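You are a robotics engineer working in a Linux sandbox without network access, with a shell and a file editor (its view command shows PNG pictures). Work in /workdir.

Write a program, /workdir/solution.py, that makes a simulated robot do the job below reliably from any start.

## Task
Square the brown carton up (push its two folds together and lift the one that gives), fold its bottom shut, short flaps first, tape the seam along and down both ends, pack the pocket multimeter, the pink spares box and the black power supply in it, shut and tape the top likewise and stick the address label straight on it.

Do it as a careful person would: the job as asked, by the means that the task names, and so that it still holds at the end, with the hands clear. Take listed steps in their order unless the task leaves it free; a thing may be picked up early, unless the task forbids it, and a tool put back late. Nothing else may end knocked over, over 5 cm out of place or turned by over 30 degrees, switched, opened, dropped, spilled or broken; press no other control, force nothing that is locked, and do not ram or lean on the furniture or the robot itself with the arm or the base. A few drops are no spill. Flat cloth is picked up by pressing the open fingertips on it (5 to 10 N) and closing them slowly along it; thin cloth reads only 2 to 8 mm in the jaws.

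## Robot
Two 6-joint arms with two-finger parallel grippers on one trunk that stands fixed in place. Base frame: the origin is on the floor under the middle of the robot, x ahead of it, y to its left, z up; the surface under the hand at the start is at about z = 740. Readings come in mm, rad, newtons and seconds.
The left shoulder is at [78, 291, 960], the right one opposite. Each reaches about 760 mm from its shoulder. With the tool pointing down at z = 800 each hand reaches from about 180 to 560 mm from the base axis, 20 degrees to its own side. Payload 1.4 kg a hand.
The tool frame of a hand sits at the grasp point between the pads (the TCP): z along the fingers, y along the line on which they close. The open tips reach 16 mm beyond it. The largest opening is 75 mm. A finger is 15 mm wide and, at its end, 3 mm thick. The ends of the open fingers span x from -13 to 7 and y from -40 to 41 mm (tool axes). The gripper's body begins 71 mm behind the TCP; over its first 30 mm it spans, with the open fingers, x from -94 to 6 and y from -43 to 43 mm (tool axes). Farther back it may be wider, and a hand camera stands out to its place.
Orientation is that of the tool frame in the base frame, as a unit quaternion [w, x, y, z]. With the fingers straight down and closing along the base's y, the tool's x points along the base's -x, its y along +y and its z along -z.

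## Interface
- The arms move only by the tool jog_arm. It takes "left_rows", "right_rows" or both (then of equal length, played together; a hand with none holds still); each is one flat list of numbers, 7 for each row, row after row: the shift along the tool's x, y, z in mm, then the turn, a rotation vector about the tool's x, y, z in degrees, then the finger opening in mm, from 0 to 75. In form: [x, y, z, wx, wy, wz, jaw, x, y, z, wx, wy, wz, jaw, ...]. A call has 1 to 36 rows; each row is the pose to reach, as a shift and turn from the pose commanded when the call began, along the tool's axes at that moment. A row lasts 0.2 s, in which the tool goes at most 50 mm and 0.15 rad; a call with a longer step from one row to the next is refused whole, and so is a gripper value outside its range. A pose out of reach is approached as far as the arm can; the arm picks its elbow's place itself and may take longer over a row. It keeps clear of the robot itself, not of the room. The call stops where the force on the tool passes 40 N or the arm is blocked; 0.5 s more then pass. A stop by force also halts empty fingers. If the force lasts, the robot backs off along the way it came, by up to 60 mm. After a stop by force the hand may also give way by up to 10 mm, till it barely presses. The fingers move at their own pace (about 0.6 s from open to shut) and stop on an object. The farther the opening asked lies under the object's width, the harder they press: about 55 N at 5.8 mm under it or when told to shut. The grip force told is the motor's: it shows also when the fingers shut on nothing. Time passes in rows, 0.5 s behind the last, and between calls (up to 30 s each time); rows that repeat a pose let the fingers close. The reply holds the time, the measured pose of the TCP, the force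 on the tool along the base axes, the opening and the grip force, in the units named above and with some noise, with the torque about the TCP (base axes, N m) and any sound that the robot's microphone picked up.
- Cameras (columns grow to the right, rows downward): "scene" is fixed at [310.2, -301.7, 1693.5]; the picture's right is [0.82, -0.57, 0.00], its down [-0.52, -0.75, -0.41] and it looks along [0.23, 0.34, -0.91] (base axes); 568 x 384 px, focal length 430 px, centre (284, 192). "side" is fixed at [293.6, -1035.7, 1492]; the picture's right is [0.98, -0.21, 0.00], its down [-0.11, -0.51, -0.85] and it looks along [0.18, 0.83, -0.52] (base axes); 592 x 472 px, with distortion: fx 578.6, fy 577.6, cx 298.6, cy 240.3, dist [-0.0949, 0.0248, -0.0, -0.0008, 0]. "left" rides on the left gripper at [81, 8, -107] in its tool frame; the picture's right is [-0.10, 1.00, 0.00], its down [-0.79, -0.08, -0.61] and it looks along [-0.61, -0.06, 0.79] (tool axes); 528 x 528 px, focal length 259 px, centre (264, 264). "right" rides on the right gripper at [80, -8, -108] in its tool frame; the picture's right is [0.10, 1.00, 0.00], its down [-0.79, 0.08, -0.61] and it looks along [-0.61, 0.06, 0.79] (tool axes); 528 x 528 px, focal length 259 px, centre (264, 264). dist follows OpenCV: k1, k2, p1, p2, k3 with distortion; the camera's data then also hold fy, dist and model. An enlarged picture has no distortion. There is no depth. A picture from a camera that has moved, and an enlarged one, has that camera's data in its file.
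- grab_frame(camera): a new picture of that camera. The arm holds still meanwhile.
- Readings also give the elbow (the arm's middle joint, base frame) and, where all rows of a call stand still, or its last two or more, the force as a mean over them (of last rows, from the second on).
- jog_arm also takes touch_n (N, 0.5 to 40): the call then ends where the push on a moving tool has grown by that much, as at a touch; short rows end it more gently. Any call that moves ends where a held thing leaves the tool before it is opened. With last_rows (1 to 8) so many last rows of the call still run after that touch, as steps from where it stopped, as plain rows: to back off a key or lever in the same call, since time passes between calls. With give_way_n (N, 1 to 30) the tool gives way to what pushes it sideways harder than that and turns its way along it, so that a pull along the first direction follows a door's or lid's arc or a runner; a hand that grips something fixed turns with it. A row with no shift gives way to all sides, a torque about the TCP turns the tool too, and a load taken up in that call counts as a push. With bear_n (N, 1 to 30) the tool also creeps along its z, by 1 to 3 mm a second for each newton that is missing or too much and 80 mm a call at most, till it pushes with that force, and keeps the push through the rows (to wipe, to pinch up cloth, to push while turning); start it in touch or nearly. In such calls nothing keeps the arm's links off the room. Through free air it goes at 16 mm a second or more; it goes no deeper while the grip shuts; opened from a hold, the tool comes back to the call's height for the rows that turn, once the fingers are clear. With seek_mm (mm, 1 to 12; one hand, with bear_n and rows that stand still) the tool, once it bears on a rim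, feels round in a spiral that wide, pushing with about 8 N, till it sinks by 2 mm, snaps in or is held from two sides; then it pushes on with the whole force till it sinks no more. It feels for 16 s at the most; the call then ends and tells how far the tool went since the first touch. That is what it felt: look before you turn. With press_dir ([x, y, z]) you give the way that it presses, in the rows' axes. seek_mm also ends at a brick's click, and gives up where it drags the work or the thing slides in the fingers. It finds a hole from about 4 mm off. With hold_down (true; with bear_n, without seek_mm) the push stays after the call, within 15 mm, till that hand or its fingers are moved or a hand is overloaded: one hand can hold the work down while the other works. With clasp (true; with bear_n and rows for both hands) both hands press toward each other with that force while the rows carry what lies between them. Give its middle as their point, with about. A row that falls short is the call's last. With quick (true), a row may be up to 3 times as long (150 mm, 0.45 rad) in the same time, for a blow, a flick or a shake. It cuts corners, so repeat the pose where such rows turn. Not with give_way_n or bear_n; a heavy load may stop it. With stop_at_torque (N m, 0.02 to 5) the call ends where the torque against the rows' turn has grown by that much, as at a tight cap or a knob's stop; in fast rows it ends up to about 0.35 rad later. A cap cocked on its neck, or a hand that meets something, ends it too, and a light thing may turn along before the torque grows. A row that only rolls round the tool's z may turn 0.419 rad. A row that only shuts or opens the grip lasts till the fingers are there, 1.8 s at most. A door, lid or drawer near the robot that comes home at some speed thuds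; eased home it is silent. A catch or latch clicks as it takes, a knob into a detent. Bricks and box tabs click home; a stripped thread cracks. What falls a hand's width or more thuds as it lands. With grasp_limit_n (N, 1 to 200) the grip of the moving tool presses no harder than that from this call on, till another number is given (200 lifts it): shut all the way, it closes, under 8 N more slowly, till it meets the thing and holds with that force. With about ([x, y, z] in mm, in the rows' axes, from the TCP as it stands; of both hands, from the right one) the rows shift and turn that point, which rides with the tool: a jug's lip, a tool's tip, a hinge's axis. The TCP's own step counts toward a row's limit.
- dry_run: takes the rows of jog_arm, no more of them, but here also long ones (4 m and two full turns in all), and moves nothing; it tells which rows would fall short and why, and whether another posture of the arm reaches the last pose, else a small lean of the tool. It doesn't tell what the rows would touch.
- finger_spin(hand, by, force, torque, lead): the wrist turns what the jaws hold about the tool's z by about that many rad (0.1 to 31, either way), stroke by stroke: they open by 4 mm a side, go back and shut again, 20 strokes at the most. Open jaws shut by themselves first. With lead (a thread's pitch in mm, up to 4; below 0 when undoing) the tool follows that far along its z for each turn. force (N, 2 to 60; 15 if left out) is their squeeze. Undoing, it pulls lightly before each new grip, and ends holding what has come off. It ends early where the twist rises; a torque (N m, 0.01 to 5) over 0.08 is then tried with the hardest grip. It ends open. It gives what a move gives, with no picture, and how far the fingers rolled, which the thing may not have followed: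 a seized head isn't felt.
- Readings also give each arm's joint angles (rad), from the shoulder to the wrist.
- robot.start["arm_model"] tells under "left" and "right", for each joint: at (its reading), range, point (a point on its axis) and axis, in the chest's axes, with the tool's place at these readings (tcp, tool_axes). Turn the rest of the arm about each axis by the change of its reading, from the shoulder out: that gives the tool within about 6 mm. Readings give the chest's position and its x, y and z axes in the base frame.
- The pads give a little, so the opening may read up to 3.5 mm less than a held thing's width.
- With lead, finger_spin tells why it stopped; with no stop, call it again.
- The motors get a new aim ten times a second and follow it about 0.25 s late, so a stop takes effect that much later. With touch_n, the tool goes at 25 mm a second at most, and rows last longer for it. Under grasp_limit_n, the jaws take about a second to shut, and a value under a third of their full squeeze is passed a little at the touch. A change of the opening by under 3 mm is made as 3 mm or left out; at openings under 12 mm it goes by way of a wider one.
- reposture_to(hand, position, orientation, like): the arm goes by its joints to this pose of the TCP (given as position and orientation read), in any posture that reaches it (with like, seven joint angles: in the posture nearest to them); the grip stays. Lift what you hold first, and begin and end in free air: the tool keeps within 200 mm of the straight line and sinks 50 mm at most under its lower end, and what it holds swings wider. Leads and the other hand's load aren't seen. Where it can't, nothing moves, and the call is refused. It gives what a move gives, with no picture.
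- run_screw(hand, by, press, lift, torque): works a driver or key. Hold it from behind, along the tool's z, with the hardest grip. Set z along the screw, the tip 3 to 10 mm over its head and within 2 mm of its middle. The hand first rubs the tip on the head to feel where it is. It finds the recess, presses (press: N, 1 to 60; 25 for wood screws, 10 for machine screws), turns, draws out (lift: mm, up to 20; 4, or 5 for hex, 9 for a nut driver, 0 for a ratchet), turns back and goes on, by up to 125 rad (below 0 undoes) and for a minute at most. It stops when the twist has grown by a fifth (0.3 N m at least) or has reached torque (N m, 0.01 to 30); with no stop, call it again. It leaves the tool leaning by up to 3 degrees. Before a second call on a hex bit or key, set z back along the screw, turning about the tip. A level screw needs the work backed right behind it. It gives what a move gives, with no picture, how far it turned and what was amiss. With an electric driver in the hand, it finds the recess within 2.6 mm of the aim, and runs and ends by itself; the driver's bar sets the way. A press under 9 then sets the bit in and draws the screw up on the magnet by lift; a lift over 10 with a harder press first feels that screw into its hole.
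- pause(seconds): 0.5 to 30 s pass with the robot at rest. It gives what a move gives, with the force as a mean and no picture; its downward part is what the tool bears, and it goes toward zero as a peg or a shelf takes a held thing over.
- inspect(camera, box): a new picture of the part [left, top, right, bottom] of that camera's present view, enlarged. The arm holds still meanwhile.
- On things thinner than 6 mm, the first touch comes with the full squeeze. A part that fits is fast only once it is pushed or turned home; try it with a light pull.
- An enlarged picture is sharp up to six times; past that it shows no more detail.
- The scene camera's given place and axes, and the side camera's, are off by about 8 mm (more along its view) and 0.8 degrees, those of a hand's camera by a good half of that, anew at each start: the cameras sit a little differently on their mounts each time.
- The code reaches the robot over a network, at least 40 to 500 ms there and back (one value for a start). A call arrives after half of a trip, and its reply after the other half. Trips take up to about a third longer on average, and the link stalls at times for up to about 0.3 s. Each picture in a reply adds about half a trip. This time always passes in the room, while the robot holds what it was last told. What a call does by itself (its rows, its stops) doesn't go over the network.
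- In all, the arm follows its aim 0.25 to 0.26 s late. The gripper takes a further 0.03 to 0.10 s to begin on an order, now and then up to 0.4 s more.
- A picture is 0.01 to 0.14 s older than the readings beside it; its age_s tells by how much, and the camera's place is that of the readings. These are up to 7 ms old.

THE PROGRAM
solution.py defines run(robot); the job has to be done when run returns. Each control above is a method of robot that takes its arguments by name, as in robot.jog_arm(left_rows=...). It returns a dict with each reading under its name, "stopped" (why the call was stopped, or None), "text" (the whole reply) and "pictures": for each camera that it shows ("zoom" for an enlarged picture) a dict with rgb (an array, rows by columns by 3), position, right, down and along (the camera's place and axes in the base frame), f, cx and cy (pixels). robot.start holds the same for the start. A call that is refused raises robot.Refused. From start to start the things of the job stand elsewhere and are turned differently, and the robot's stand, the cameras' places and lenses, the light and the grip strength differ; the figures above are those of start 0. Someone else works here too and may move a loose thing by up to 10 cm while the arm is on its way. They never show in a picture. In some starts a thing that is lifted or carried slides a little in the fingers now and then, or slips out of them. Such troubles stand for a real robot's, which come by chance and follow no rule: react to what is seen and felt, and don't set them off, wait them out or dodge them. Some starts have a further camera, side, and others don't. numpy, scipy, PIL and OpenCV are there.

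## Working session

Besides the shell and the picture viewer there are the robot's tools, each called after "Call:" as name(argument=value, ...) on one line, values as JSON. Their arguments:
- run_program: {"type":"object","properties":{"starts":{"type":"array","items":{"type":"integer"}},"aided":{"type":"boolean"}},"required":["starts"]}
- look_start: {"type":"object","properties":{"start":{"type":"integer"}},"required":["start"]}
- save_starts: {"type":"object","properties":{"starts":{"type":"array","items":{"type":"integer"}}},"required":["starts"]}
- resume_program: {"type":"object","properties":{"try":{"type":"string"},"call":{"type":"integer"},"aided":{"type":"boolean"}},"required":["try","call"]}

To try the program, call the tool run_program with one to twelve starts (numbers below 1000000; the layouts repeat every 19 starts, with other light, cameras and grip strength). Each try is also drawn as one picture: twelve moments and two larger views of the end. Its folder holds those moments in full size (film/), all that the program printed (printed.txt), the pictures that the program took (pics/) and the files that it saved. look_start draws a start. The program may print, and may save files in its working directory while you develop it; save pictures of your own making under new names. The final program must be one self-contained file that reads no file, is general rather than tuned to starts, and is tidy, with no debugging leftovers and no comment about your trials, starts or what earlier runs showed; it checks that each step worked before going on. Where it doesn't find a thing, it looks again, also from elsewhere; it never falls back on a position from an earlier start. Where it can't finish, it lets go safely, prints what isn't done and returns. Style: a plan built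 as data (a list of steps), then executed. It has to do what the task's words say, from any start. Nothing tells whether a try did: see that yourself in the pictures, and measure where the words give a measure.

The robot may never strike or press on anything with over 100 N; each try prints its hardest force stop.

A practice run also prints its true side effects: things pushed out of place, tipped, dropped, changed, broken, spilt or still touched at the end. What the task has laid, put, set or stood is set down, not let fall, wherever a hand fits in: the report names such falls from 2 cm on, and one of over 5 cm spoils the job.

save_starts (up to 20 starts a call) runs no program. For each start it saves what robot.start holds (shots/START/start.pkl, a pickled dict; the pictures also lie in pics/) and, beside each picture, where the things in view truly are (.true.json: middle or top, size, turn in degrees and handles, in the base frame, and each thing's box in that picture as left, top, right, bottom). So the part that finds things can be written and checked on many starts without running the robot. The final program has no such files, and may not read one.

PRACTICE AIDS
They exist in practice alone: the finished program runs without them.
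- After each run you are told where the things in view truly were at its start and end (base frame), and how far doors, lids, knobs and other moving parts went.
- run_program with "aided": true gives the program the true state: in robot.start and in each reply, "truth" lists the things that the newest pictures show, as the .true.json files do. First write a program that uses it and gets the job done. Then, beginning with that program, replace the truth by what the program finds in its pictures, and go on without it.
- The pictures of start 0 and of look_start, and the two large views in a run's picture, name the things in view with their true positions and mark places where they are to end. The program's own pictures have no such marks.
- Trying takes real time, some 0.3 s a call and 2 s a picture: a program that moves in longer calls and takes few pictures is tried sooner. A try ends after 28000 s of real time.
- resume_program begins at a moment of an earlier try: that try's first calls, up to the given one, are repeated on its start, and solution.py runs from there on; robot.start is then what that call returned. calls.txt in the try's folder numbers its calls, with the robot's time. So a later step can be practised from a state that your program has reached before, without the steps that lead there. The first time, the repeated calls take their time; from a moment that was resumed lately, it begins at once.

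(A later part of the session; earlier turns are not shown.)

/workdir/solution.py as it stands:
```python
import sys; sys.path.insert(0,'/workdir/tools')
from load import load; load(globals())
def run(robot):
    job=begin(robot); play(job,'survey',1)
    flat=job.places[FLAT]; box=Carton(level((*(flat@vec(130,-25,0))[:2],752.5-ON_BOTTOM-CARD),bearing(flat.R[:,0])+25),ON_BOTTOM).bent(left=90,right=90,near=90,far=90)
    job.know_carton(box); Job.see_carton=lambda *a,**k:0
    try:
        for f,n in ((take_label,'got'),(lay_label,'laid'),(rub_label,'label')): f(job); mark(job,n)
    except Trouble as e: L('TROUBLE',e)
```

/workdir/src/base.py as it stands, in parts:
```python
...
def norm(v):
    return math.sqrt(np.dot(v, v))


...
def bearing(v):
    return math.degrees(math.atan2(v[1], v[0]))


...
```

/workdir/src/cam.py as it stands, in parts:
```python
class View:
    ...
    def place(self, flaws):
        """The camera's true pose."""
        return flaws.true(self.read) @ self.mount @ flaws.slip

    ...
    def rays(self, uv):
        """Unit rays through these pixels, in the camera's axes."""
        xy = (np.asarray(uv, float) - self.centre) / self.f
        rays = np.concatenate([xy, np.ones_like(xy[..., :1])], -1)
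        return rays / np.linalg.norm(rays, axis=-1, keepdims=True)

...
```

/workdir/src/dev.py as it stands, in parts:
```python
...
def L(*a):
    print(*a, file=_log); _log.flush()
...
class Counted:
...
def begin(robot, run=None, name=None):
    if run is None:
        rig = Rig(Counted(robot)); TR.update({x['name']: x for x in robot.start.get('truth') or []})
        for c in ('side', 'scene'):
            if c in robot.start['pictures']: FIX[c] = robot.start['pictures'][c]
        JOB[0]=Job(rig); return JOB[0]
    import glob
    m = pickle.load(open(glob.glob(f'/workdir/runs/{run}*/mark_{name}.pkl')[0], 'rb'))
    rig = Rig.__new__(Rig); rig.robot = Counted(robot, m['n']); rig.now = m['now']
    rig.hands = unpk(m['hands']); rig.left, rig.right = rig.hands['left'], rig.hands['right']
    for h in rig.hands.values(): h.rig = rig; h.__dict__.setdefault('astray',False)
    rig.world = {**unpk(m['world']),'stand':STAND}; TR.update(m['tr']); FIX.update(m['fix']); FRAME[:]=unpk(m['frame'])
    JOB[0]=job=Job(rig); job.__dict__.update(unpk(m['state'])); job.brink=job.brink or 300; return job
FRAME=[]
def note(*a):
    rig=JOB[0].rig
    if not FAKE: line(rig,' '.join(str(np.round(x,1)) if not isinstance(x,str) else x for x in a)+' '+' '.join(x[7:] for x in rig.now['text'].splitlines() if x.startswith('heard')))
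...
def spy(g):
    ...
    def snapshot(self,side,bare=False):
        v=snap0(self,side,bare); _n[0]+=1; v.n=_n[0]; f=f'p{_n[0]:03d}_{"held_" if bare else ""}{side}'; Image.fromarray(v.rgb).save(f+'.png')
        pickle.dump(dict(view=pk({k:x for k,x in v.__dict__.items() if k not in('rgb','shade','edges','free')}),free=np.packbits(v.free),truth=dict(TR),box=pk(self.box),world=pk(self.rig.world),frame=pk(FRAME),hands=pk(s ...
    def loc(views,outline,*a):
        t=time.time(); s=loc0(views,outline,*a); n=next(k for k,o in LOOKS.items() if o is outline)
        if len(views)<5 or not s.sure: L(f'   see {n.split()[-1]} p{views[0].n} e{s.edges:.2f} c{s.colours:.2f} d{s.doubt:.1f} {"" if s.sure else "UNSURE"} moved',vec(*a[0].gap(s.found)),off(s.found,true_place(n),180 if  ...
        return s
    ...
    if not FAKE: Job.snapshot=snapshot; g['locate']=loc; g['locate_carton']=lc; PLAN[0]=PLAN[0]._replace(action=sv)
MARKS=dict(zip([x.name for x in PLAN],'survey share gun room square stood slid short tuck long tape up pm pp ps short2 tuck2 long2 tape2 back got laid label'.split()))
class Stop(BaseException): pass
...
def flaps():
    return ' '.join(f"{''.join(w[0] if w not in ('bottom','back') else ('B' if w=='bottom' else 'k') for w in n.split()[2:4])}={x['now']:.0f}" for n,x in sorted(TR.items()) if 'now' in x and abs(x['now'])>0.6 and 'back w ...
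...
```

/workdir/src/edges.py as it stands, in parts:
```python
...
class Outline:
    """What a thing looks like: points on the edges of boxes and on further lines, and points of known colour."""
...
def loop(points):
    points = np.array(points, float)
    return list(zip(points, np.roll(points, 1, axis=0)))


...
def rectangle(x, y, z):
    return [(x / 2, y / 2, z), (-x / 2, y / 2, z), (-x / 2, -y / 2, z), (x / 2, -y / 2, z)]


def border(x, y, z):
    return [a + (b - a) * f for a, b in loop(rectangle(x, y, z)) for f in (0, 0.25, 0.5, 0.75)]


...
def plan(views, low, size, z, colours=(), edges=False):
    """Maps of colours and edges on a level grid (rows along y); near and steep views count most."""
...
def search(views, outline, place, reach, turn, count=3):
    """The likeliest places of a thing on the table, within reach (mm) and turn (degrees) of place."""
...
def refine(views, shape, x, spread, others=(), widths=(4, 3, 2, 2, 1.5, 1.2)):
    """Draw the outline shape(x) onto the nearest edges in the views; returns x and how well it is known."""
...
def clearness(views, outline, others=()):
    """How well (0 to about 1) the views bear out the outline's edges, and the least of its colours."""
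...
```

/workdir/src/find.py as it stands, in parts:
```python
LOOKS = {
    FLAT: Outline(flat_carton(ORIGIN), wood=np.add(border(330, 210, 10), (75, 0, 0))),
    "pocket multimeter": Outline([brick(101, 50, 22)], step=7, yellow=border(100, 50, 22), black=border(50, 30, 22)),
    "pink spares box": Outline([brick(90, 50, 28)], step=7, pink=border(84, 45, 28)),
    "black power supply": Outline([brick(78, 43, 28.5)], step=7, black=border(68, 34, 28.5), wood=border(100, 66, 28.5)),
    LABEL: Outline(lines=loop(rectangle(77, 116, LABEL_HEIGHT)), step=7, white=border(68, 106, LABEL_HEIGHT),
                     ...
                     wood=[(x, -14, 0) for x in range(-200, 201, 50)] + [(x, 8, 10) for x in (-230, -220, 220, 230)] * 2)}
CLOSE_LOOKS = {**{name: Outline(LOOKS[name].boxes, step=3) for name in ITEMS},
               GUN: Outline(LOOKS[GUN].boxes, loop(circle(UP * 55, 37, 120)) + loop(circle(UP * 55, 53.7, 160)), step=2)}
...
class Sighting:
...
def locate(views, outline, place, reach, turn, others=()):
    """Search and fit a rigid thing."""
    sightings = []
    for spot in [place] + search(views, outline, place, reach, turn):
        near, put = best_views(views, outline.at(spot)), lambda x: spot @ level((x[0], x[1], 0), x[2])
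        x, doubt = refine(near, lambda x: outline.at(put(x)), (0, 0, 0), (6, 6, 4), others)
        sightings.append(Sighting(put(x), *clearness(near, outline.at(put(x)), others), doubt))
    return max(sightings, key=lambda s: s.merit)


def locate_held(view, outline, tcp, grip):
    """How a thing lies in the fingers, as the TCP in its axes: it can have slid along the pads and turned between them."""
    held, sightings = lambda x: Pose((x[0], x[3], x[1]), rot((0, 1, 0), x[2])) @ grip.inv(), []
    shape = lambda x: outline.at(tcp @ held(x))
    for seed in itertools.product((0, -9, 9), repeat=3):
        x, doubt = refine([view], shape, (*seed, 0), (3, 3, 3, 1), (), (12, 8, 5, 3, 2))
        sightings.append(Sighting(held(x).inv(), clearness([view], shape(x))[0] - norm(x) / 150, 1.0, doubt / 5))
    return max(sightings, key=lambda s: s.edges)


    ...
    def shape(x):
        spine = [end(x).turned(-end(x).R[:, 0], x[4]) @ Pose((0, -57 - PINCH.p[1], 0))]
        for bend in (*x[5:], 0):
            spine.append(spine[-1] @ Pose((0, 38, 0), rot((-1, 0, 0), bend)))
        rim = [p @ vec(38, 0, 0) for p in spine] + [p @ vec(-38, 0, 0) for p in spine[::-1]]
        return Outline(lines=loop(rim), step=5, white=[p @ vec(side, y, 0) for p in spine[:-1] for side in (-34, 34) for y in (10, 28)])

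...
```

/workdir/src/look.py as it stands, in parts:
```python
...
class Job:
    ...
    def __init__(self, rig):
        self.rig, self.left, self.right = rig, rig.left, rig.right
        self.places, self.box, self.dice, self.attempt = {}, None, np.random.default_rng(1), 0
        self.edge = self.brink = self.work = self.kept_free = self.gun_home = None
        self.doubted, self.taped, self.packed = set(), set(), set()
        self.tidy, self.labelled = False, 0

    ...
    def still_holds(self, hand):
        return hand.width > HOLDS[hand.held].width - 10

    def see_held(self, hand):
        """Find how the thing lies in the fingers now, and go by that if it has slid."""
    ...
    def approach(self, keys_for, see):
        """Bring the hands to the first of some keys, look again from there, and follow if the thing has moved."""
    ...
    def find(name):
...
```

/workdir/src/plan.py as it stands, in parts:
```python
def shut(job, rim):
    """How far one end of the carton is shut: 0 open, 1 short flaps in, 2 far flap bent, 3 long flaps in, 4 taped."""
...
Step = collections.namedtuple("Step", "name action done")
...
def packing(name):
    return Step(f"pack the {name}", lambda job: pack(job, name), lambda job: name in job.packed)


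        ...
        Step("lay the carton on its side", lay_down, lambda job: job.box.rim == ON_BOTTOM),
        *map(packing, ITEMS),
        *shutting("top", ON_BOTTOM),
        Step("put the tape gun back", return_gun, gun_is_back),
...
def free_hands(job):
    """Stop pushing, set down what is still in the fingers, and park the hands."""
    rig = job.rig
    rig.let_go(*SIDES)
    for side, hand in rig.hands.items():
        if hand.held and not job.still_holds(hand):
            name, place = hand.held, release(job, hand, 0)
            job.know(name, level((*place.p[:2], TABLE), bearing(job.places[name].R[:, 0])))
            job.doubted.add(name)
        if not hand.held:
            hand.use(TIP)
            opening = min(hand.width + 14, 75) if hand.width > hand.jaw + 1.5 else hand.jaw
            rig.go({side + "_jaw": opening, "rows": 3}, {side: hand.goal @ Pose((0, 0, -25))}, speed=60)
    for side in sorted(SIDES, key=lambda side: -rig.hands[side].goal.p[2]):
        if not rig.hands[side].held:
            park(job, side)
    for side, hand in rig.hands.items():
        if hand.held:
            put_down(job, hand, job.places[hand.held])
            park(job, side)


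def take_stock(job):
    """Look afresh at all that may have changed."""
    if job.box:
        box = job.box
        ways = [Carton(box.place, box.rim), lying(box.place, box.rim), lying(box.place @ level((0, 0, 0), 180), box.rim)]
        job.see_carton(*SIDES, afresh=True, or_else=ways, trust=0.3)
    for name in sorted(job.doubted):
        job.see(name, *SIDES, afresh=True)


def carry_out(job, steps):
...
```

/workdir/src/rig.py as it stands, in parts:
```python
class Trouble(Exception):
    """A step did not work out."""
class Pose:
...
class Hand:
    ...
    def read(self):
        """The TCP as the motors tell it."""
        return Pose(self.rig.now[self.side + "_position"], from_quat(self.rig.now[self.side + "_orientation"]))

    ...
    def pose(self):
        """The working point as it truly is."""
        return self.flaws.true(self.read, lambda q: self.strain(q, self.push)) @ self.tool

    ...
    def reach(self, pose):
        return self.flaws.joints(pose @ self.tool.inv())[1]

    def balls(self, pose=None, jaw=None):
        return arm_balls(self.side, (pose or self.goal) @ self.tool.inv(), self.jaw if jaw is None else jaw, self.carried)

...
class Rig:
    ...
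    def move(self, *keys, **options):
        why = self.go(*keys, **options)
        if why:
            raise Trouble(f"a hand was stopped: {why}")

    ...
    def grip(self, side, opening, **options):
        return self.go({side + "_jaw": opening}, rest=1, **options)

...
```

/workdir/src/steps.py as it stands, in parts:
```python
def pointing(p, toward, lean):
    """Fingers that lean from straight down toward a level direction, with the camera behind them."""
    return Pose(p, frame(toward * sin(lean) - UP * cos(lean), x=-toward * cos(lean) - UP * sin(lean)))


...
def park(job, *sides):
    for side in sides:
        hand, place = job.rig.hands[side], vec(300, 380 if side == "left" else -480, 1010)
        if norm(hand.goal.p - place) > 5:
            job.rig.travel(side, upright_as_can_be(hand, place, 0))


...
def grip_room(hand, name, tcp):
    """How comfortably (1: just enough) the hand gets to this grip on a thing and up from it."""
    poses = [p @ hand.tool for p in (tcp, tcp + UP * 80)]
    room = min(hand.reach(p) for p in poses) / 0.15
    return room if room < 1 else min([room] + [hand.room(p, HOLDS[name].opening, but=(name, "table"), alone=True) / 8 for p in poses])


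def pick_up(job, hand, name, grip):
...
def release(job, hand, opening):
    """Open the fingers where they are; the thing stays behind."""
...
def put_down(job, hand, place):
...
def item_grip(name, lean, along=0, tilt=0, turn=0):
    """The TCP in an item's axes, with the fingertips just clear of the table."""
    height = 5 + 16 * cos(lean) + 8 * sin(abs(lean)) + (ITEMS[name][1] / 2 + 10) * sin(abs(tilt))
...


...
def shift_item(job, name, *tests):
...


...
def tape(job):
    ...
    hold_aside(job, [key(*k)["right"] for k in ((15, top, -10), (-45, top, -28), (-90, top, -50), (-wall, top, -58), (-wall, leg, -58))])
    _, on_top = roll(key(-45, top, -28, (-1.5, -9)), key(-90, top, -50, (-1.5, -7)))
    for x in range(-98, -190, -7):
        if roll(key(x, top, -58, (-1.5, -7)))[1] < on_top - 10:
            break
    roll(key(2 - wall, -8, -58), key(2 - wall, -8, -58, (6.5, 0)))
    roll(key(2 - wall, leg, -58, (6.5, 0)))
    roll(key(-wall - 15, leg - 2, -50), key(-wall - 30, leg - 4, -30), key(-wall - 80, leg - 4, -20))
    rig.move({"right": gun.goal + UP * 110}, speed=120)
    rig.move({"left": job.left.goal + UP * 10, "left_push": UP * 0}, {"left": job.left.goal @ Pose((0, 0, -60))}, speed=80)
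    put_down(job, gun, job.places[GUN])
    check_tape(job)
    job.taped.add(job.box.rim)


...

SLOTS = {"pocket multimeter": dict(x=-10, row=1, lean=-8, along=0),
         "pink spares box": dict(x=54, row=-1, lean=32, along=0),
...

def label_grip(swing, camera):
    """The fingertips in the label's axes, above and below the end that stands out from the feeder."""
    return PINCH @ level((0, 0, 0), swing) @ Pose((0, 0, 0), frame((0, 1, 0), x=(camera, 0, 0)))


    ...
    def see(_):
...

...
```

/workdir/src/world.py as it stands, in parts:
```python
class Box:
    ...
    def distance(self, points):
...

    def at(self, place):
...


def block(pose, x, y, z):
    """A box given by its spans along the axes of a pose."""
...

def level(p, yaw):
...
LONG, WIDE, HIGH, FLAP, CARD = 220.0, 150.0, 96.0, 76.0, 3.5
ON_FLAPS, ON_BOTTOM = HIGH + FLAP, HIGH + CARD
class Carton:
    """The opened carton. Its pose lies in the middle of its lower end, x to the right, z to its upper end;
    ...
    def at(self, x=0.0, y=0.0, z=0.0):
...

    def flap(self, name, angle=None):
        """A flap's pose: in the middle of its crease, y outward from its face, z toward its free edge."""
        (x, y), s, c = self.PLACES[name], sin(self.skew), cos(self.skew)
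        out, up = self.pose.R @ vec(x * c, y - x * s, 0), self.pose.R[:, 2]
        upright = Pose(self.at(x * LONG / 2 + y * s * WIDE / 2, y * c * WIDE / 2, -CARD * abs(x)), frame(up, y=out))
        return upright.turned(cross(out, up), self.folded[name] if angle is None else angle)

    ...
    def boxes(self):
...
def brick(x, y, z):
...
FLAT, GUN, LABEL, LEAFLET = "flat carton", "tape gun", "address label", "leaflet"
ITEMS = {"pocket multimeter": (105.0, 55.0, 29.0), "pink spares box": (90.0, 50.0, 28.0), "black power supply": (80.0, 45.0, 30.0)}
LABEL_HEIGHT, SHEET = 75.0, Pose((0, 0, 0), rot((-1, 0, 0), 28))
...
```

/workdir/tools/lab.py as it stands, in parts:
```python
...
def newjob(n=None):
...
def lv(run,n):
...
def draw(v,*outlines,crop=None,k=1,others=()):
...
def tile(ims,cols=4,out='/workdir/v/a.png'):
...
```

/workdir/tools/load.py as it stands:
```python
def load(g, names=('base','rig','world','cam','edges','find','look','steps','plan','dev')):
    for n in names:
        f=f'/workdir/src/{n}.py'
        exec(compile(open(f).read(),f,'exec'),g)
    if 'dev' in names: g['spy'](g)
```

View /workdir/v/a.png

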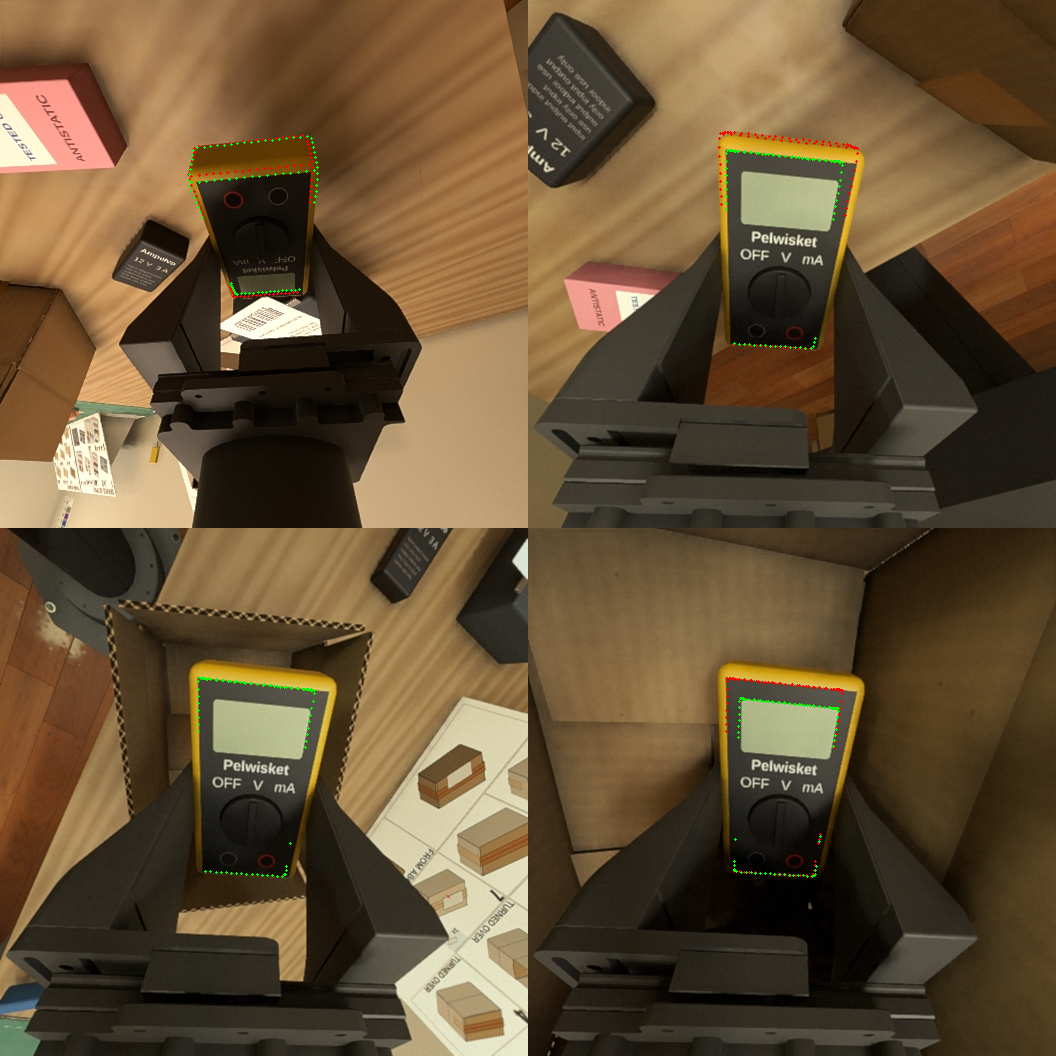

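```bash
cd /workdir; cat > /tmp/w/h2.py <<'E'
exec(open('/workdir/tools/lab.py').read())
def held_view(run,n):
    v=lv(run,n); h=v.d['hands'][v.side]
    class RG: now=v.d['now']
    h.rig=RG; return v,h
M='pocket multimeter'
v,h=held_view('057_start0',26); grip=item_grip(M,-8,0); tcp=h.pose@h.tool.inv(); print((HOLDS[M].point@h.tool.inv()).p,grip.p)
P=h.pose
def back(u,z):
    r=v.pose.R@v.rays(np.array(u,float)); o=P.inv()@v.pose.p; r=P.R.T@r; return o+r*(z-o[2])/r[2]
for z in (22,24,26,28): print(z,'panel',*[back(u,z)[:2] for u in((199,151),(327,163),(286,348),(181,346))],'body',*[back(u,z-3)[:2] for u in((191,138),(336,152),(292,350),(174,348))])
for run,n in (('057_start0',25),('057_start0',21),('057_start0',24)):
    v=lv(run,n); pl=v.d['places'][M]
    for z in (22,24,26):
        sh=lambda x:Outline(lines=loop(rectangle(x[3],x[4],z)),step=5).at(pl@level((x[0],x[1],0),x[2]))
        x,d=refine([v],sh,(0,0,0,97,47),(3,3,2,4,4),(),(2,1.5,1.2,1)); print(n,z,x,clearness([v],sh(x))[0])
E
python3 /tmp/w/h2.py
```

```text
[-0. -0. 22.] [ 0.  0. 22.]
22 panel [44.8 22.5] [ 45.2 -24.5] [-52.3 -23.1] [-55.6  34.6] body [48.5 25.8] [ 49.  -27.8] [-56.9 -27.6] [-60.9  39.6]
24 panel [45.  22.1] [ 45.5 -24. ] [-50.2 -22.6] [-53.3  33.9] body [48.7 25.4] [ 49.2 -27.2] [-54.7 -27. ] [-58.6  38.9]
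26 panel [45.3 21.6] [ 45.8 -23.4] [-48.  -22.1] [-51.1  33.3] body [48.8 24.9] [ 49.4 -26.6] [-52.5 -26.4] [-56.3  38.1]
28 panel [45.6 21.2] [ 46.  -22.9] [-45.8 -21.6] [-48.8  32.7] body [49.  24.5] [ 49.5 -26.1] [-50.3 -25.9] [-54.   37.4]
25 22 [-0.5 -0.1 -0.1 96.4 46.9] 0.5530044486281723
25 24 [ 0.1 -0.1 -0.1 95.4 46.4] 0.5557584917936373
25 26 [ 0.4 -0.1 -0.1 94.9 45.9] 0.5691320042901766
21 22 [ 0.8  0.4 -0.9 98.4 46.9] 0.5439830807607663
21 24 [ 0.3  0.4 -0.8 96.1 46.4] 0.5777510059697253
21 26 [-0.8  0.5 -0.9 95.  45.9] 0.5764528641064576
24 22 [-0.7 -1.2 -0.2 96.2 46.8] 0.435223771512717
24 24 [ 1.1 -1.1 -0.2 98.8 46.3] 0.4820133566354631
24 26 [ 0.1 -0.9 -0.3 97.2 46. ] 0.4588071185543253
```

```bash
cd /workdir; cat > /tmp/w/h3.py <<'E'
exec(open('/workdir/tools/lab.py').read())
def held_view(run,n):
    v=lv(run,n); h=v.d['hands'][v.side]
    class RG: now=v.d['now']
    h.rig=RG; return v,h
M='pocket multimeter'
for O in (Outline([brick(101,52,23)],loop(rectangle(93,45,26.5)),step=3),Outline([brick(100,51,24)],loop(rectangle(92,45,27)),step=3)):
  for n in (22,23,26,29,30):
    v,h=held_view('057_start0',n); grip=item_grip(M,-8,0) if n>23 else HOLDS[M].point@h.tool.inv(); tcp=h.pose@h.tool.inv()
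    if n==23: grip=g22
    g22=grip
    held=lambda x: Pose((x[0], x[3], x[1]), rot((0, 1, 0), x[2])) @ grip.inv(); shape=lambda x:O.at(tcp@held(x)); out=[]
    for seed in itertools.product((0,-9,9),repeat=3):
        x,d=refine([v],shape,(*seed,0),(3,3,3,1),(),(12,8,5,3,2) if any(seed) else (5,3,2)); out.append((clearness([v],shape(x))[0],x))
    out2=sorted(out,key=lambda o:-o[0]); far=[o for o in out2 if norm(o[1])>7]
    print(n,'nom %.2f'%out[0][0],out[0][1],'best %.2f'%out2[0][0],out2[0][1],'far %.2f'%far[0][0],far[0][1])
E
python3 /tmp/w/h3.py
```

```text
22 nom 0.46 [-0.1  1.2 -0.4  0.8] best 0.58 [-1.3  2.7  3.6  0.6] far 0.54 [ 0.6 -4.9 -7.3  0.9]
23 nom 0.50 [-0.   1.5 -0.3  0.8] best 0.61 [-0.8 -0.2  2.8  0.9] far 0.47 [-11.9  -1.4  13.4   0. ]
26 nom 0.57 [-0.8  0.1 -0.6  0.4] best 0.58 [-0.7 -0.4  0.1  0.7] far 0.49 [-10.4   1.4   6.6   0.5]
29 nom 0.54 [-1.  -1.2  0.6  0.2] best 0.54 [-1.2 -1.2  0.9  0.2] far 0.46 [-11.    0.6   7.3   0.2]
30 nom 0.54 [-1.3 -0.2 -0.3  0.2] best 0.55 [-1.3 -0.8  0.5 -0.2] far 0.42 [-10.5  -0.5   6.7  -0.1]
22 nom 0.57 [ 0.1 -0.6  2.2  0.9] best 0.58 [0.4 0.5 4.4 0.7] far 0.53 [ 1.5 -5.9 -7.5  0.9]
23 nom 0.63 [ 0.1 -0.2  2.2  0.9] best 0.63 [ 0.2 -0.7  2.8  0.9] far 0.48 [-11.6  -1.   13.5   0.3]
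26 nom 0.58 [-0.2  0.1 -0.8  0.3] best 0.58 [-0.2  0.1 -0.8  0.3] far 0.49 [-10.    1.7   6.3   0.2]
29 nom 0.54 [-0.5 -1.2  0.5  0.3] best 0.54 [-0.9 -1.5  1.2  0.3] far 0.47 [-10.3   0.6   7.3   0.2]
30 nom 0.54 [-0.8 -0.4 -0.4  0.1] best 0.54 [-0.8 -0.4 -0.4  0.1] far 0.43 [-10.1  -0.2   6.5   0.2]
```

```bash
cd /workdir; python3 - <<'E'
import re
s=open('src/find.py').read()
s=s.replace('''    "pocket multimeter": Outline([brick(101, 50, 22)], step=7, yellow=border(100, 50, 22), black=border(50, 30, 22)),
    "pink spares box": Outline(''','''    METER: Outline([brick(100, 51, 24)], loop(rectangle(92, 45, 27)), step=7, yellow=border(99, 50, 24), black=border(50, 30, 27)),
    SPARES: Outline(''').replace('"black power supply": Outline','SUPPLY: Outline')
s=s.replace('''CLOSE_LOOKS = {**{name: Outline(LOOKS[name].boxes, step=3) for name in ITEMS},''','''INSIDE_LOOKS = {name: LOOKS[name].at(Pose(UP * 2 * CARD)) for name in ITEMS}
del INSIDE_LOOKS[SUPPLY].colours["wood"]
CLOSE_LOOKS = {**{name: Outline(LOOKS[name].boxes, loop(rectangle(92, 45, 27)) * (name == METER), step=3) for name in ITEMS},''')
s=s.replace("(3, 3, 3, 1), (), (12, 8, 5, 3, 2))","(3, 3, 3, 1), (), (12, 8, 5, 3, 2) if any(seed) else (5, 3, 2))")
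open('src/find.py','w').write(s)
s=open('src/world.py').read()
s=s.replace('''ITEMS = {"pocket multimeter": (105.0, 55.0, 29.0), "pink spares box": (90.0, 50.0, 28.0), "black power supply": (80.0, 45.0, 30.0)}''','''METER, SPARES, SUPPLY = "pocket multimeter", "pink spares box", "black power supply"
ITEMS = {METER: (105.0, 55.0, 29.0), SPARES: (90.0, 50.0, 28.0), SUPPLY: (80.0, 45.0, 30.0)}''')
open('src/world.py','w').write(s)
E
cat > /tmp/w/h4.py <<'E'
exec(open('/workdir/tools/lab.py').read())
ims=[]
for n in (31,34,37,44,45,48):
    v=lv('057_start0',n); box=v.d['box']; O=[]
    for name in ITEMS:
        t=time.time(); s=locate([v],INSIDE_LOOKS[name],box.place,90,90,box.boxes()[:8]); r=box.place.inv()@s.found
        print(n,name[:8],'e%.2f c%.2f d%.1f'%(s.edges,s.colours,s.doubt),s.sure,r.p[:2],round(bearing(r.R[:,0])),round(time.time()-t,1)); O.append(INSIDE_LOOKS[name].at(s.found))
    ims.append(draw(v,*O,others=box.boxes()[:8]))
tile(ims,3)
for n in (21,24,25):
    v=lv('057_start0',n); s=locate([v],LOOKS[METER],v.d['places'][METER],120,30); print(n,'e%.2f c%.2f d%.1f'%(s.edges,s.colours,s.doubt),s.found.gap(v.d['places'][METER]))
E
python3 /tmp/w/h4.py
```

```text
Traceback (most recent call last):
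  File "/tmp/w/h4.py", line 6, in <module>
    t=time.time(); s=locate([v],INSIDE_LOOKS[name],box.place,90,90,box.boxes()[:8]); r=box.place.inv()@s.found
                     ~~~~~~^^^^^^^^^^^^^^^^^^^^^^^^^^^^^^^^^^^^^^^^^^^^^^^^^^^^^^^^
  File "/workdir/src/dev.py", line 95, in loc
    t=time.time(); s=loc0(views,outline,*a); n=next(k for k,o in LOOKS.items() if o is outline)
                                               ~~~~^^^^^^^^^^^^^^^^^^^^^^^^^^^^^^^^^^^^^^^^^^^^
StopIteration
```

View /workdir/v/a.png

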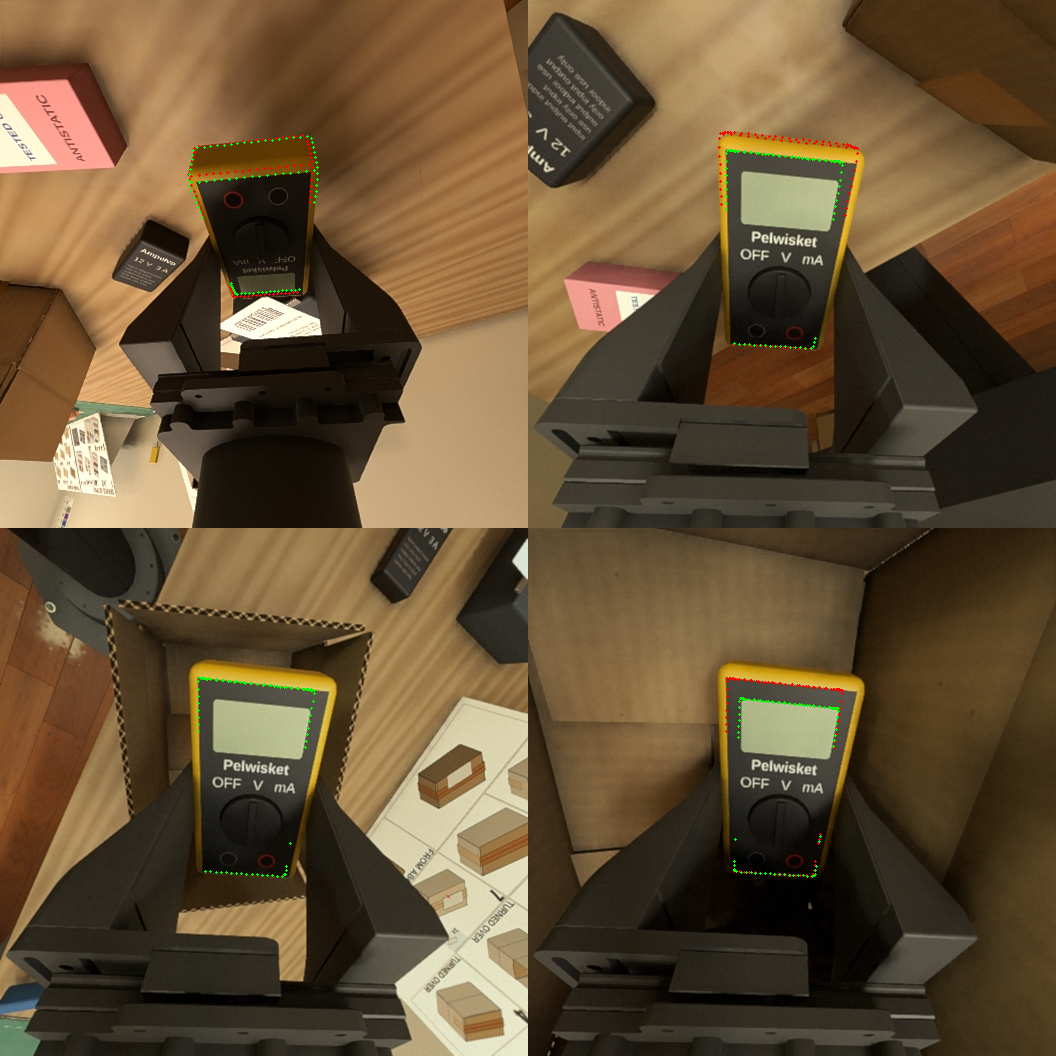

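```bash
cd /workdir; python3 - <<'E'
s=open('src/dev.py').read()
s=s.replace("n=next(k for k,o in LOOKS.items() if o is outline)","n=next(k for k,o in [*LOOKS.items(),*INSIDE_LOOKS.items()] if o is outline)")
s=s.replace("L(f'   see {n.split()[-1]} p","L(f'   see {n.split()[0 if n==SPARES else -1]} p")
open('src/dev.py','w').write(s)
E
python3 /tmp/w/h4.py
```

```text
31 pocket m e0.52 c0.42 d0.4 True [-14.2  35. ] 4 0.1
31 pink spa e0.33 c0.04 d0.5 False [-14.6  35.7] 2 0.1
31 black po e0.42 c0.43 d0.7 True [-25.   34.6] 1 0.1
34 pocket m e0.51 c0.00 d0.4 False [74.2 20.8] 93 0.1
34 pink spa e0.44 c0.00 d0.5 False [71.6 23.8] -87 0.1
34 black po e0.38 c0.00 d0.7 False [ 77.7 -26.4] -86 0.1
37 pocket m e0.57 c0.00 d0.5 False [ 65.3 -35. ] 8 0.1
37 pink spa e0.68 c0.31 d0.5 True [ 65.6 -33.9] 8 0.1
37 black po e0.35 c0.00 d0.5 False [ 72.  -33.5] 13 0.1
44 pocket m e0.21 c0.00 d1.1 False [-53.2 -50.4] 5 0.1
44 pink spa e0.16 c0.00 d1.1 False [-58.1 -45.3] 0 0.1
44 black po e0.24 c0.01 d1.3 False [-65.  -46.2] 3 0.1
45 pocket m e0.15 c0.00 d1.1 False [-53.1 -62.2] 3 0.1
45 pink spa e0.20 c0.00 d1.2 False [-57.9 -58.5] 6 0.1
45 black po e0.15 c0.00 d1.1 False [-63.4 -62.3] 7 0.1
48 pocket m e0.50 c0.31 d0.4 True [-13.4  36.9] 0 0.1
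48 pink spa e0.45 c0.77 d1.1 True [ 79.9 -47.8] -82 0.1
48 black po e0.36 c0.27 d0.6 False [-23.8  35.1] 0 0.1
21 e0.52 c0.39 d0.2 (1.9968179045802033, 0.5364391891503243)
24 e0.52 c0.33 d0.2 (0.5608421342793596, 0.37261863694161534)
25 e0.50 c0.62 d0.2 (1.8808046096571525, 0.16711419208442468)
```

View /workdir/v/a.png

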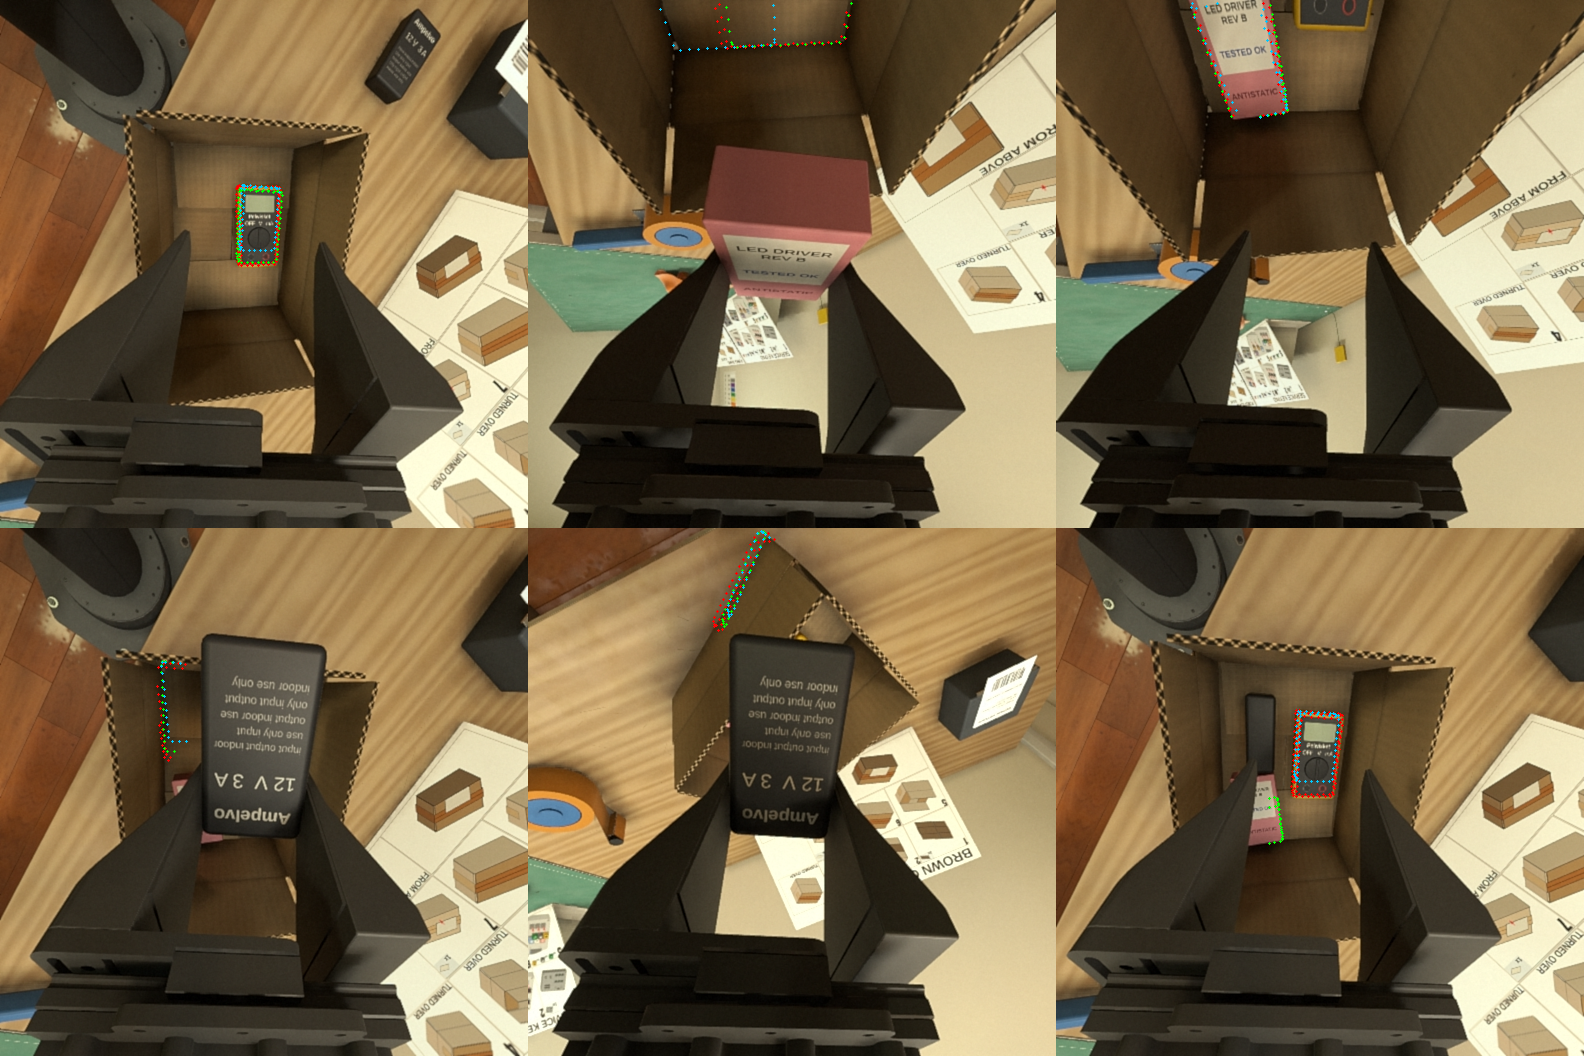

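```bash
cd /workdir; python3 - <<'E'
s=open('src/steps.py').read()
a=s.index('SLOTS = {'); b=s.index('def label_grip')
s=s[:a]+'''# Where an item goes on the carton's floor, how it is gripped for that, and how far the hand tilts to fit in between the flaps.
Slot = collections.namedtuple("Slot", "x y lean along tilt")
SLOTS = {METER: Slot(5, 7, 0, 0, 11), SPARES: Slot(-38, 31, -8, 26, 19), SUPPLY: Slot(58, 31, 32, 0, 18)}


def packing_grips(name):
    return [item_grip(name, SLOTS[name].lean, SLOTS[name].along, turn=turn) for turn in (0, 180)]


def packing_grip(job, name, place):
    return max(((grip_room(job.right, name, place @ g), g) for g in packing_grips(name)), key=lambda g: g[0])


def over_floor(job, x, y, z, tilt):
    return job.box.pose @ Pose((x, y, 2 * CARD + z), rot((1, 0, 0), tilt))


def look_inside(job, name):
    """Look down into the carton for an item; tells whether it is to be seen there."""
    job.approach(lambda: [{"right": over_floor(job, 8, 0, 205, 10) @ pointing(UP * 0, vec(1, 0, 0), -8), "right_jaw": 75}], job.see_carton)
    place = job.box.place
    others = job.box.boxes() + [INSIDE_LOOKS[n].at(place @ p).boxes[0] for n, p in job.packed.items() if n != name]
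    sighting = locate([job.snapshot("right")], INSIDE_LOOKS[name], place @ job.packed.get(name, ORIGIN), 90, 90, others)
    if sighting.sure:
        job.packed[name] = place.inv() @ sighting.found
        job.doubted.discard(name)
        note("inside", job.packed[name].p[:2], bearing(job.packed[name].R[:, 0]))
    return sighting.sure


def pack(job, name):
    """The right hand lays an item on the carton's floor; if need be, the item is first brought to where that hand gets at it."""
    rig, hand, slot, width = job.rig, job.right, SLOTS[name], ITEMS[name][1]
    if packing_grip(job, name, job.places[name])[0] < 1:
        if not shift_item(job, name, *(lambda spot, least=least: packing_grip(job, name, spot)[0] > least for least in (1.8, 1.3))):
            raise Trouble(f"the {name} is out of reach")
    grip = packing_grip(job, name, job.places[name])[1]
    pick_up(job, hand, name, grip)
    turn = level((0, 0, 0), 0 if grip.R[0, 0] < 0 else 180)
    key = lambda height: {"right": over_floor(job, slot.x, slot.y, height + width / 2 * sin(slot.tilt), slot.tilt) @ turn}
    job.approach(lambda: [key(190)], job.follow_carton)
    job.see_held(hand)
    if max(np.divide(grip.gap(hand.tool.inv()), (14, 12))) > 1:
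        raise Trouble(f"the {name} has slid in the fingers")
    rig.move(key(180), key(55), speed=70)
    note("in")
    if norm(hand.miss) > 10:
        raise Trouble("the hand is caught in the carton")
    rig.go(key(2), touch_n=15)
    note("down", hand.width)
    if not job.still_holds(hand):
        raise Trouble(f"the {name} has slipped out of the fingers")
    release(job, hand, width + 8)
    rig.move({"right": hand.goal + UP * 185}, speed=90)
    note("out")
    hand.use(TIP)
    job.packed[name] = Pose((slot.x, slot.y, 0))
    job.doubted.discard(name)
    look_inside(job, name)


def meter_is_aside(job):
    place = job.packed[METER]
    return len(job.packed) > 1 or max((place @ rectangle(*ITEMS[METER]))[:, 1]) < -9


def push_meter_aside(job):
    """The hand gets down only in the far half of the carton: push the multimeter to the near wall, at last by opening the fingers."""
    def keys():
        x, y = np.clip(job.packed[METER].p[:2], (-10, -30), (30, 12))
        stages = ((y + 44, 195, 0), (y + 44, 11, 0), (10, 11, 0), *((10, 11, jaw) for jaw in (14, 26, 38, 48)), (12, 195, 30))
        return [{"right": over_floor(job, x, y, z, 9 + y / 4.5) @ pointing(UP * 0, vec(1, 0, 0), 0), "right_jaw": jaw, "rows": 2}
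                for y, z, jaw in stages]

    _, down, *pushes, out = job.approach(keys, job.follow_carton)
    job.rig.move(down, speed=70)
    note("beside")
    job.rig.move(*pushes, speed=25)
    note("pushed")
    job.rig.move(out, speed=90)
    if not look_inside(job, METER):
        raise Trouble("the multimeter is not to be seen in the carton")


'''+s[b:]
s=s.replace('''    rig.move({"right": gun.goal + UP * 110}, speed=120)
    rig.move({"left": job.left.goal + UP * 10, "left_push": UP * 0}, {"left": job.left.goal @ Pose((0, 0, -60))}, speed=80)
''','''    rig.move({"left": job.left.goal + UP * 10, "left_push": UP * 0}, {"left": job.left.goal @ Pose((0, 0, -60))}, speed=80)
    park(job, "left")
    rig.move({"right": gun.goal + UP * 110}, speed=120)
''')
open('src/steps.py','w').write(s)
s=open('src/look.py').read()
s=s.replace("self.doubted, self.taped, self.packed = set(), set(), set()","self.doubted, self.taped, self.packed = set(), set(), {}")
open('src/look.py','w').write(s)
s=open('src/find.py').read()
s=s.replace('''    for spot in [place] + search(views, outline, place, reach, turn):
        near''','''    for spot in [place] + search(views, outline, place, reach, turn):
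        near''').replace('''    return max(sightings, key=lambda s: s.merit)


def locate_held''','''    return max(sightings, key=lambda s: s.merit)


def locate_held''')
open('src/find.py','w').write(s)
s=open('src/plan.py').read()
s=s.replace("        *map(packing, ITEMS),\n",'''        packing(METER),
        Step("push the multimeter aside", push_meter_aside, meter_is_aside),
        packing(SPARES),
        packing(SUPPLY),
''')
s=s.replace('''        if not hand.held:
            hand.use(TIP)
            opening = min(hand.width + 14, 75) if hand.width > hand.jaw + 1.5 else hand.jaw
            rig.go({side + "_jaw": opening, "rows": 3}, {side: hand.goal @ Pose((0, 0, -25))}, speed=60)
''','''        if not hand.held:
            hand.use(TIP)
            rig.go({side + "_jaw": min(hand.width + 14, 75) if hand.width > hand.jaw + 1.5 else hand.jaw, "rows": 3}, rest=0)
        if job.box and job.box.rim == ON_BOTTOM and not shut(job, ON_BOTTOM) and job.box.holds(hand.goal.p):
            rig.go({side: hand.goal + UP * (TABLE + 205 - hand.goal.p[2])}, speed=70)
        elif not hand.held:
            rig.go({side: hand.goal @ Pose((0, 0, -25))}, speed=60)
''')
s=s.replace('''        if hand.held:
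            put_down(job, hand, job.places[hand.held])''','''        if hand.held and hand.held != LABEL:
            put_down(job, hand, job.places[hand.held])''')
s=s.replace('''        job.see(name, *SIDES, afresh=True)

''','''        if not (name in ITEMS and job.box and job.box.rim == ON_BOTTOM and look_inside(job, name)):
            job.see(name, *SIDES, afresh=True)

''')
open('src/plan.py','w').write(s)
s=open('src/world.py').read()
s=s.replace('''    def flap(self, name, angle=None):''','''    def holds(self, point):
        """Whether a point lies between the walls or the upright flaps."""
        return block(self.pose, (-LONG / 2, LONG / 2), (-WIDE / 2, WIDE / 2), (0, self.rim + FLAP)).distance(point) < 0

    def flap(self, name, angle=None):''')
open('src/world.py','w').write(s)
s=open('src/dev.py').read()
s=s.replace("up pm pp ps","up pm aside pp ps").replace("job.brink=job.brink or 300;","job.brink=job.brink or 300; job.packed=job.packed if isinstance(job.packed,dict) else dict.fromkeys(job.packed,ORIGIN); job.labelled=int(job.labelled);")
open('src/dev.py','w').write(s)
E
cat > /tmp/w/pk2.py <<'E'
exec(open('/workdir/tools/lab.py').read())
job=newjob(0); hand=job.right
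names=['lflap','lwall','rflap','rwall','nflap','nwall','fflap','fwall','floor']
for box in [Carton(level((430,-165,TABLE),-59),ON_BOTTOM),Carton(level((460,-130,TABLE),-52),ON_BOTTOM)]:
  job.box=box
  for x in (-10,5,30):
    for y,jaw in ((51,0),(30,0),(10,0),(10,48)):
        worst={}; reach=9
        for z in (11,40,70,100,130):
            p=over_floor(job,x,y,z,9+y/4.5)@pointing(UP*0,vec(1,0,0),0); B=hand.balls(p,jaw); reach=min(reach,hand.reach(p))
            for nm,bx in zip(names[:8],box.boxes()):
                d=(bx.distance(B[:,:3])-B[:,3]).min()
                if d<worst.get(nm,12): worst[nm]=round(d)
        print(x,y,jaw,round(reach,2),worst)
  print(hand.reach(over_floor(job, 8, 0, 205, 10) @ pointing(UP * 0, vec(1, 0, 0), -8)))
E
python3 /tmp/w/pk2.py
```

```text
-10 51 0 0.76 {'lflap': -2, 'fflap': 5}
-10 30 0 0.77 {'lflap': -2, 'fflap': 11}
-10 10 0 0.69 {'lflap': -2, 'nflap': 9, 'nwall': 11}
-10 10 48 0.69 {'lflap': -2, 'nflap': 9, 'nwall': 11}
5 51 0 0.79 {'rflap': 7, 'rwall': 7, 'fflap': 5}
5 30 0 0.77 {'rflap': 7, 'rwall': 8, 'fflap': 12}
5 10 0 0.68 {'rflap': 7, 'rwall': 8, 'nflap': 9, 'nwall': 11}
5 10 48 0.68 {'rflap': 7, 'rwall': 8, 'nflap': 9, 'nwall': 11}
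30 51 0 0.85 {'rflap': -16, 'rwall': -12, 'fflap': 5}
30 30 0 0.75 {'rflap': -16, 'rwall': -6}
30 10 0 0.66 {'rflap': -16, 'rwall': -1, 'nflap': 9, 'nwall': 11}
30 10 48 0.66 {'rflap': -16, 'rwall': -3, 'nflap': 9, 'nwall': 11}
0.32471651038774074
-10 51 0 0.79 {'lflap': -2, 'fflap': 5}
-10 30 0 0.69 {'lflap': -2}
-10 10 0 0.61 {'lflap': -2, 'nflap': 9, 'nwall': 11}
-10 10 48 0.61 {'lflap': -2, 'nflap': 9, 'nwall': 11}
5 51 0 0.77 {'rflap': 7, 'rwall': 7, 'fflap': 5}
5 30 0 0.68 {'rflap': 7, 'rwall': 8}
5 10 0 0.59 {'rflap': 7, 'rwall': 8, 'nflap': 9, 'nwall': 11}
5 10 48 0.59 {'rflap': 7, 'rwall': 8, 'nflap': 9, 'nwall': 11}
30 51 0 0.74 {'rflap': -16, 'rwall': -12, 'fflap': 5}
30 30 0 0.65 {'rflap': -16, 'rwall': -6}
30 10 0 0.56 {'rflap': -16, 'rwall': -1, 'nflap': 9, 'nwall': 11}
30 10 48 0.56 {'rflap': -16, 'rwall': -3, 'nflap': 9, 'nwall': 11}
0.20401552999132955
```

```bash
cd /workdir; python3 - <<'E'
s=open('src/steps.py').read()
s=s.replace("        x, y = np.clip(job.packed[METER].p[:2], (-10, -30), (30, 12))\n","        y = np.clip(job.packed[METER].p[1], -30, 10)\n").replace("over_floor(job, x, y, z, 9 + y / 4.5)","over_floor(job, 3, y, z, 9 + y / 4)").replace("Slot(5, 7, 0, 0, 11)","Slot(3, 7, 0, 0, 11)")
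open('src/steps.py','w').write(s)
E
grep -n "MARK slid" runs/057_start0/log.txt; python3 tools/go.py ps 2 057_start0 slid
```

```text
21:MARK slid call 266 t=699
['MARK slid call 266']
```

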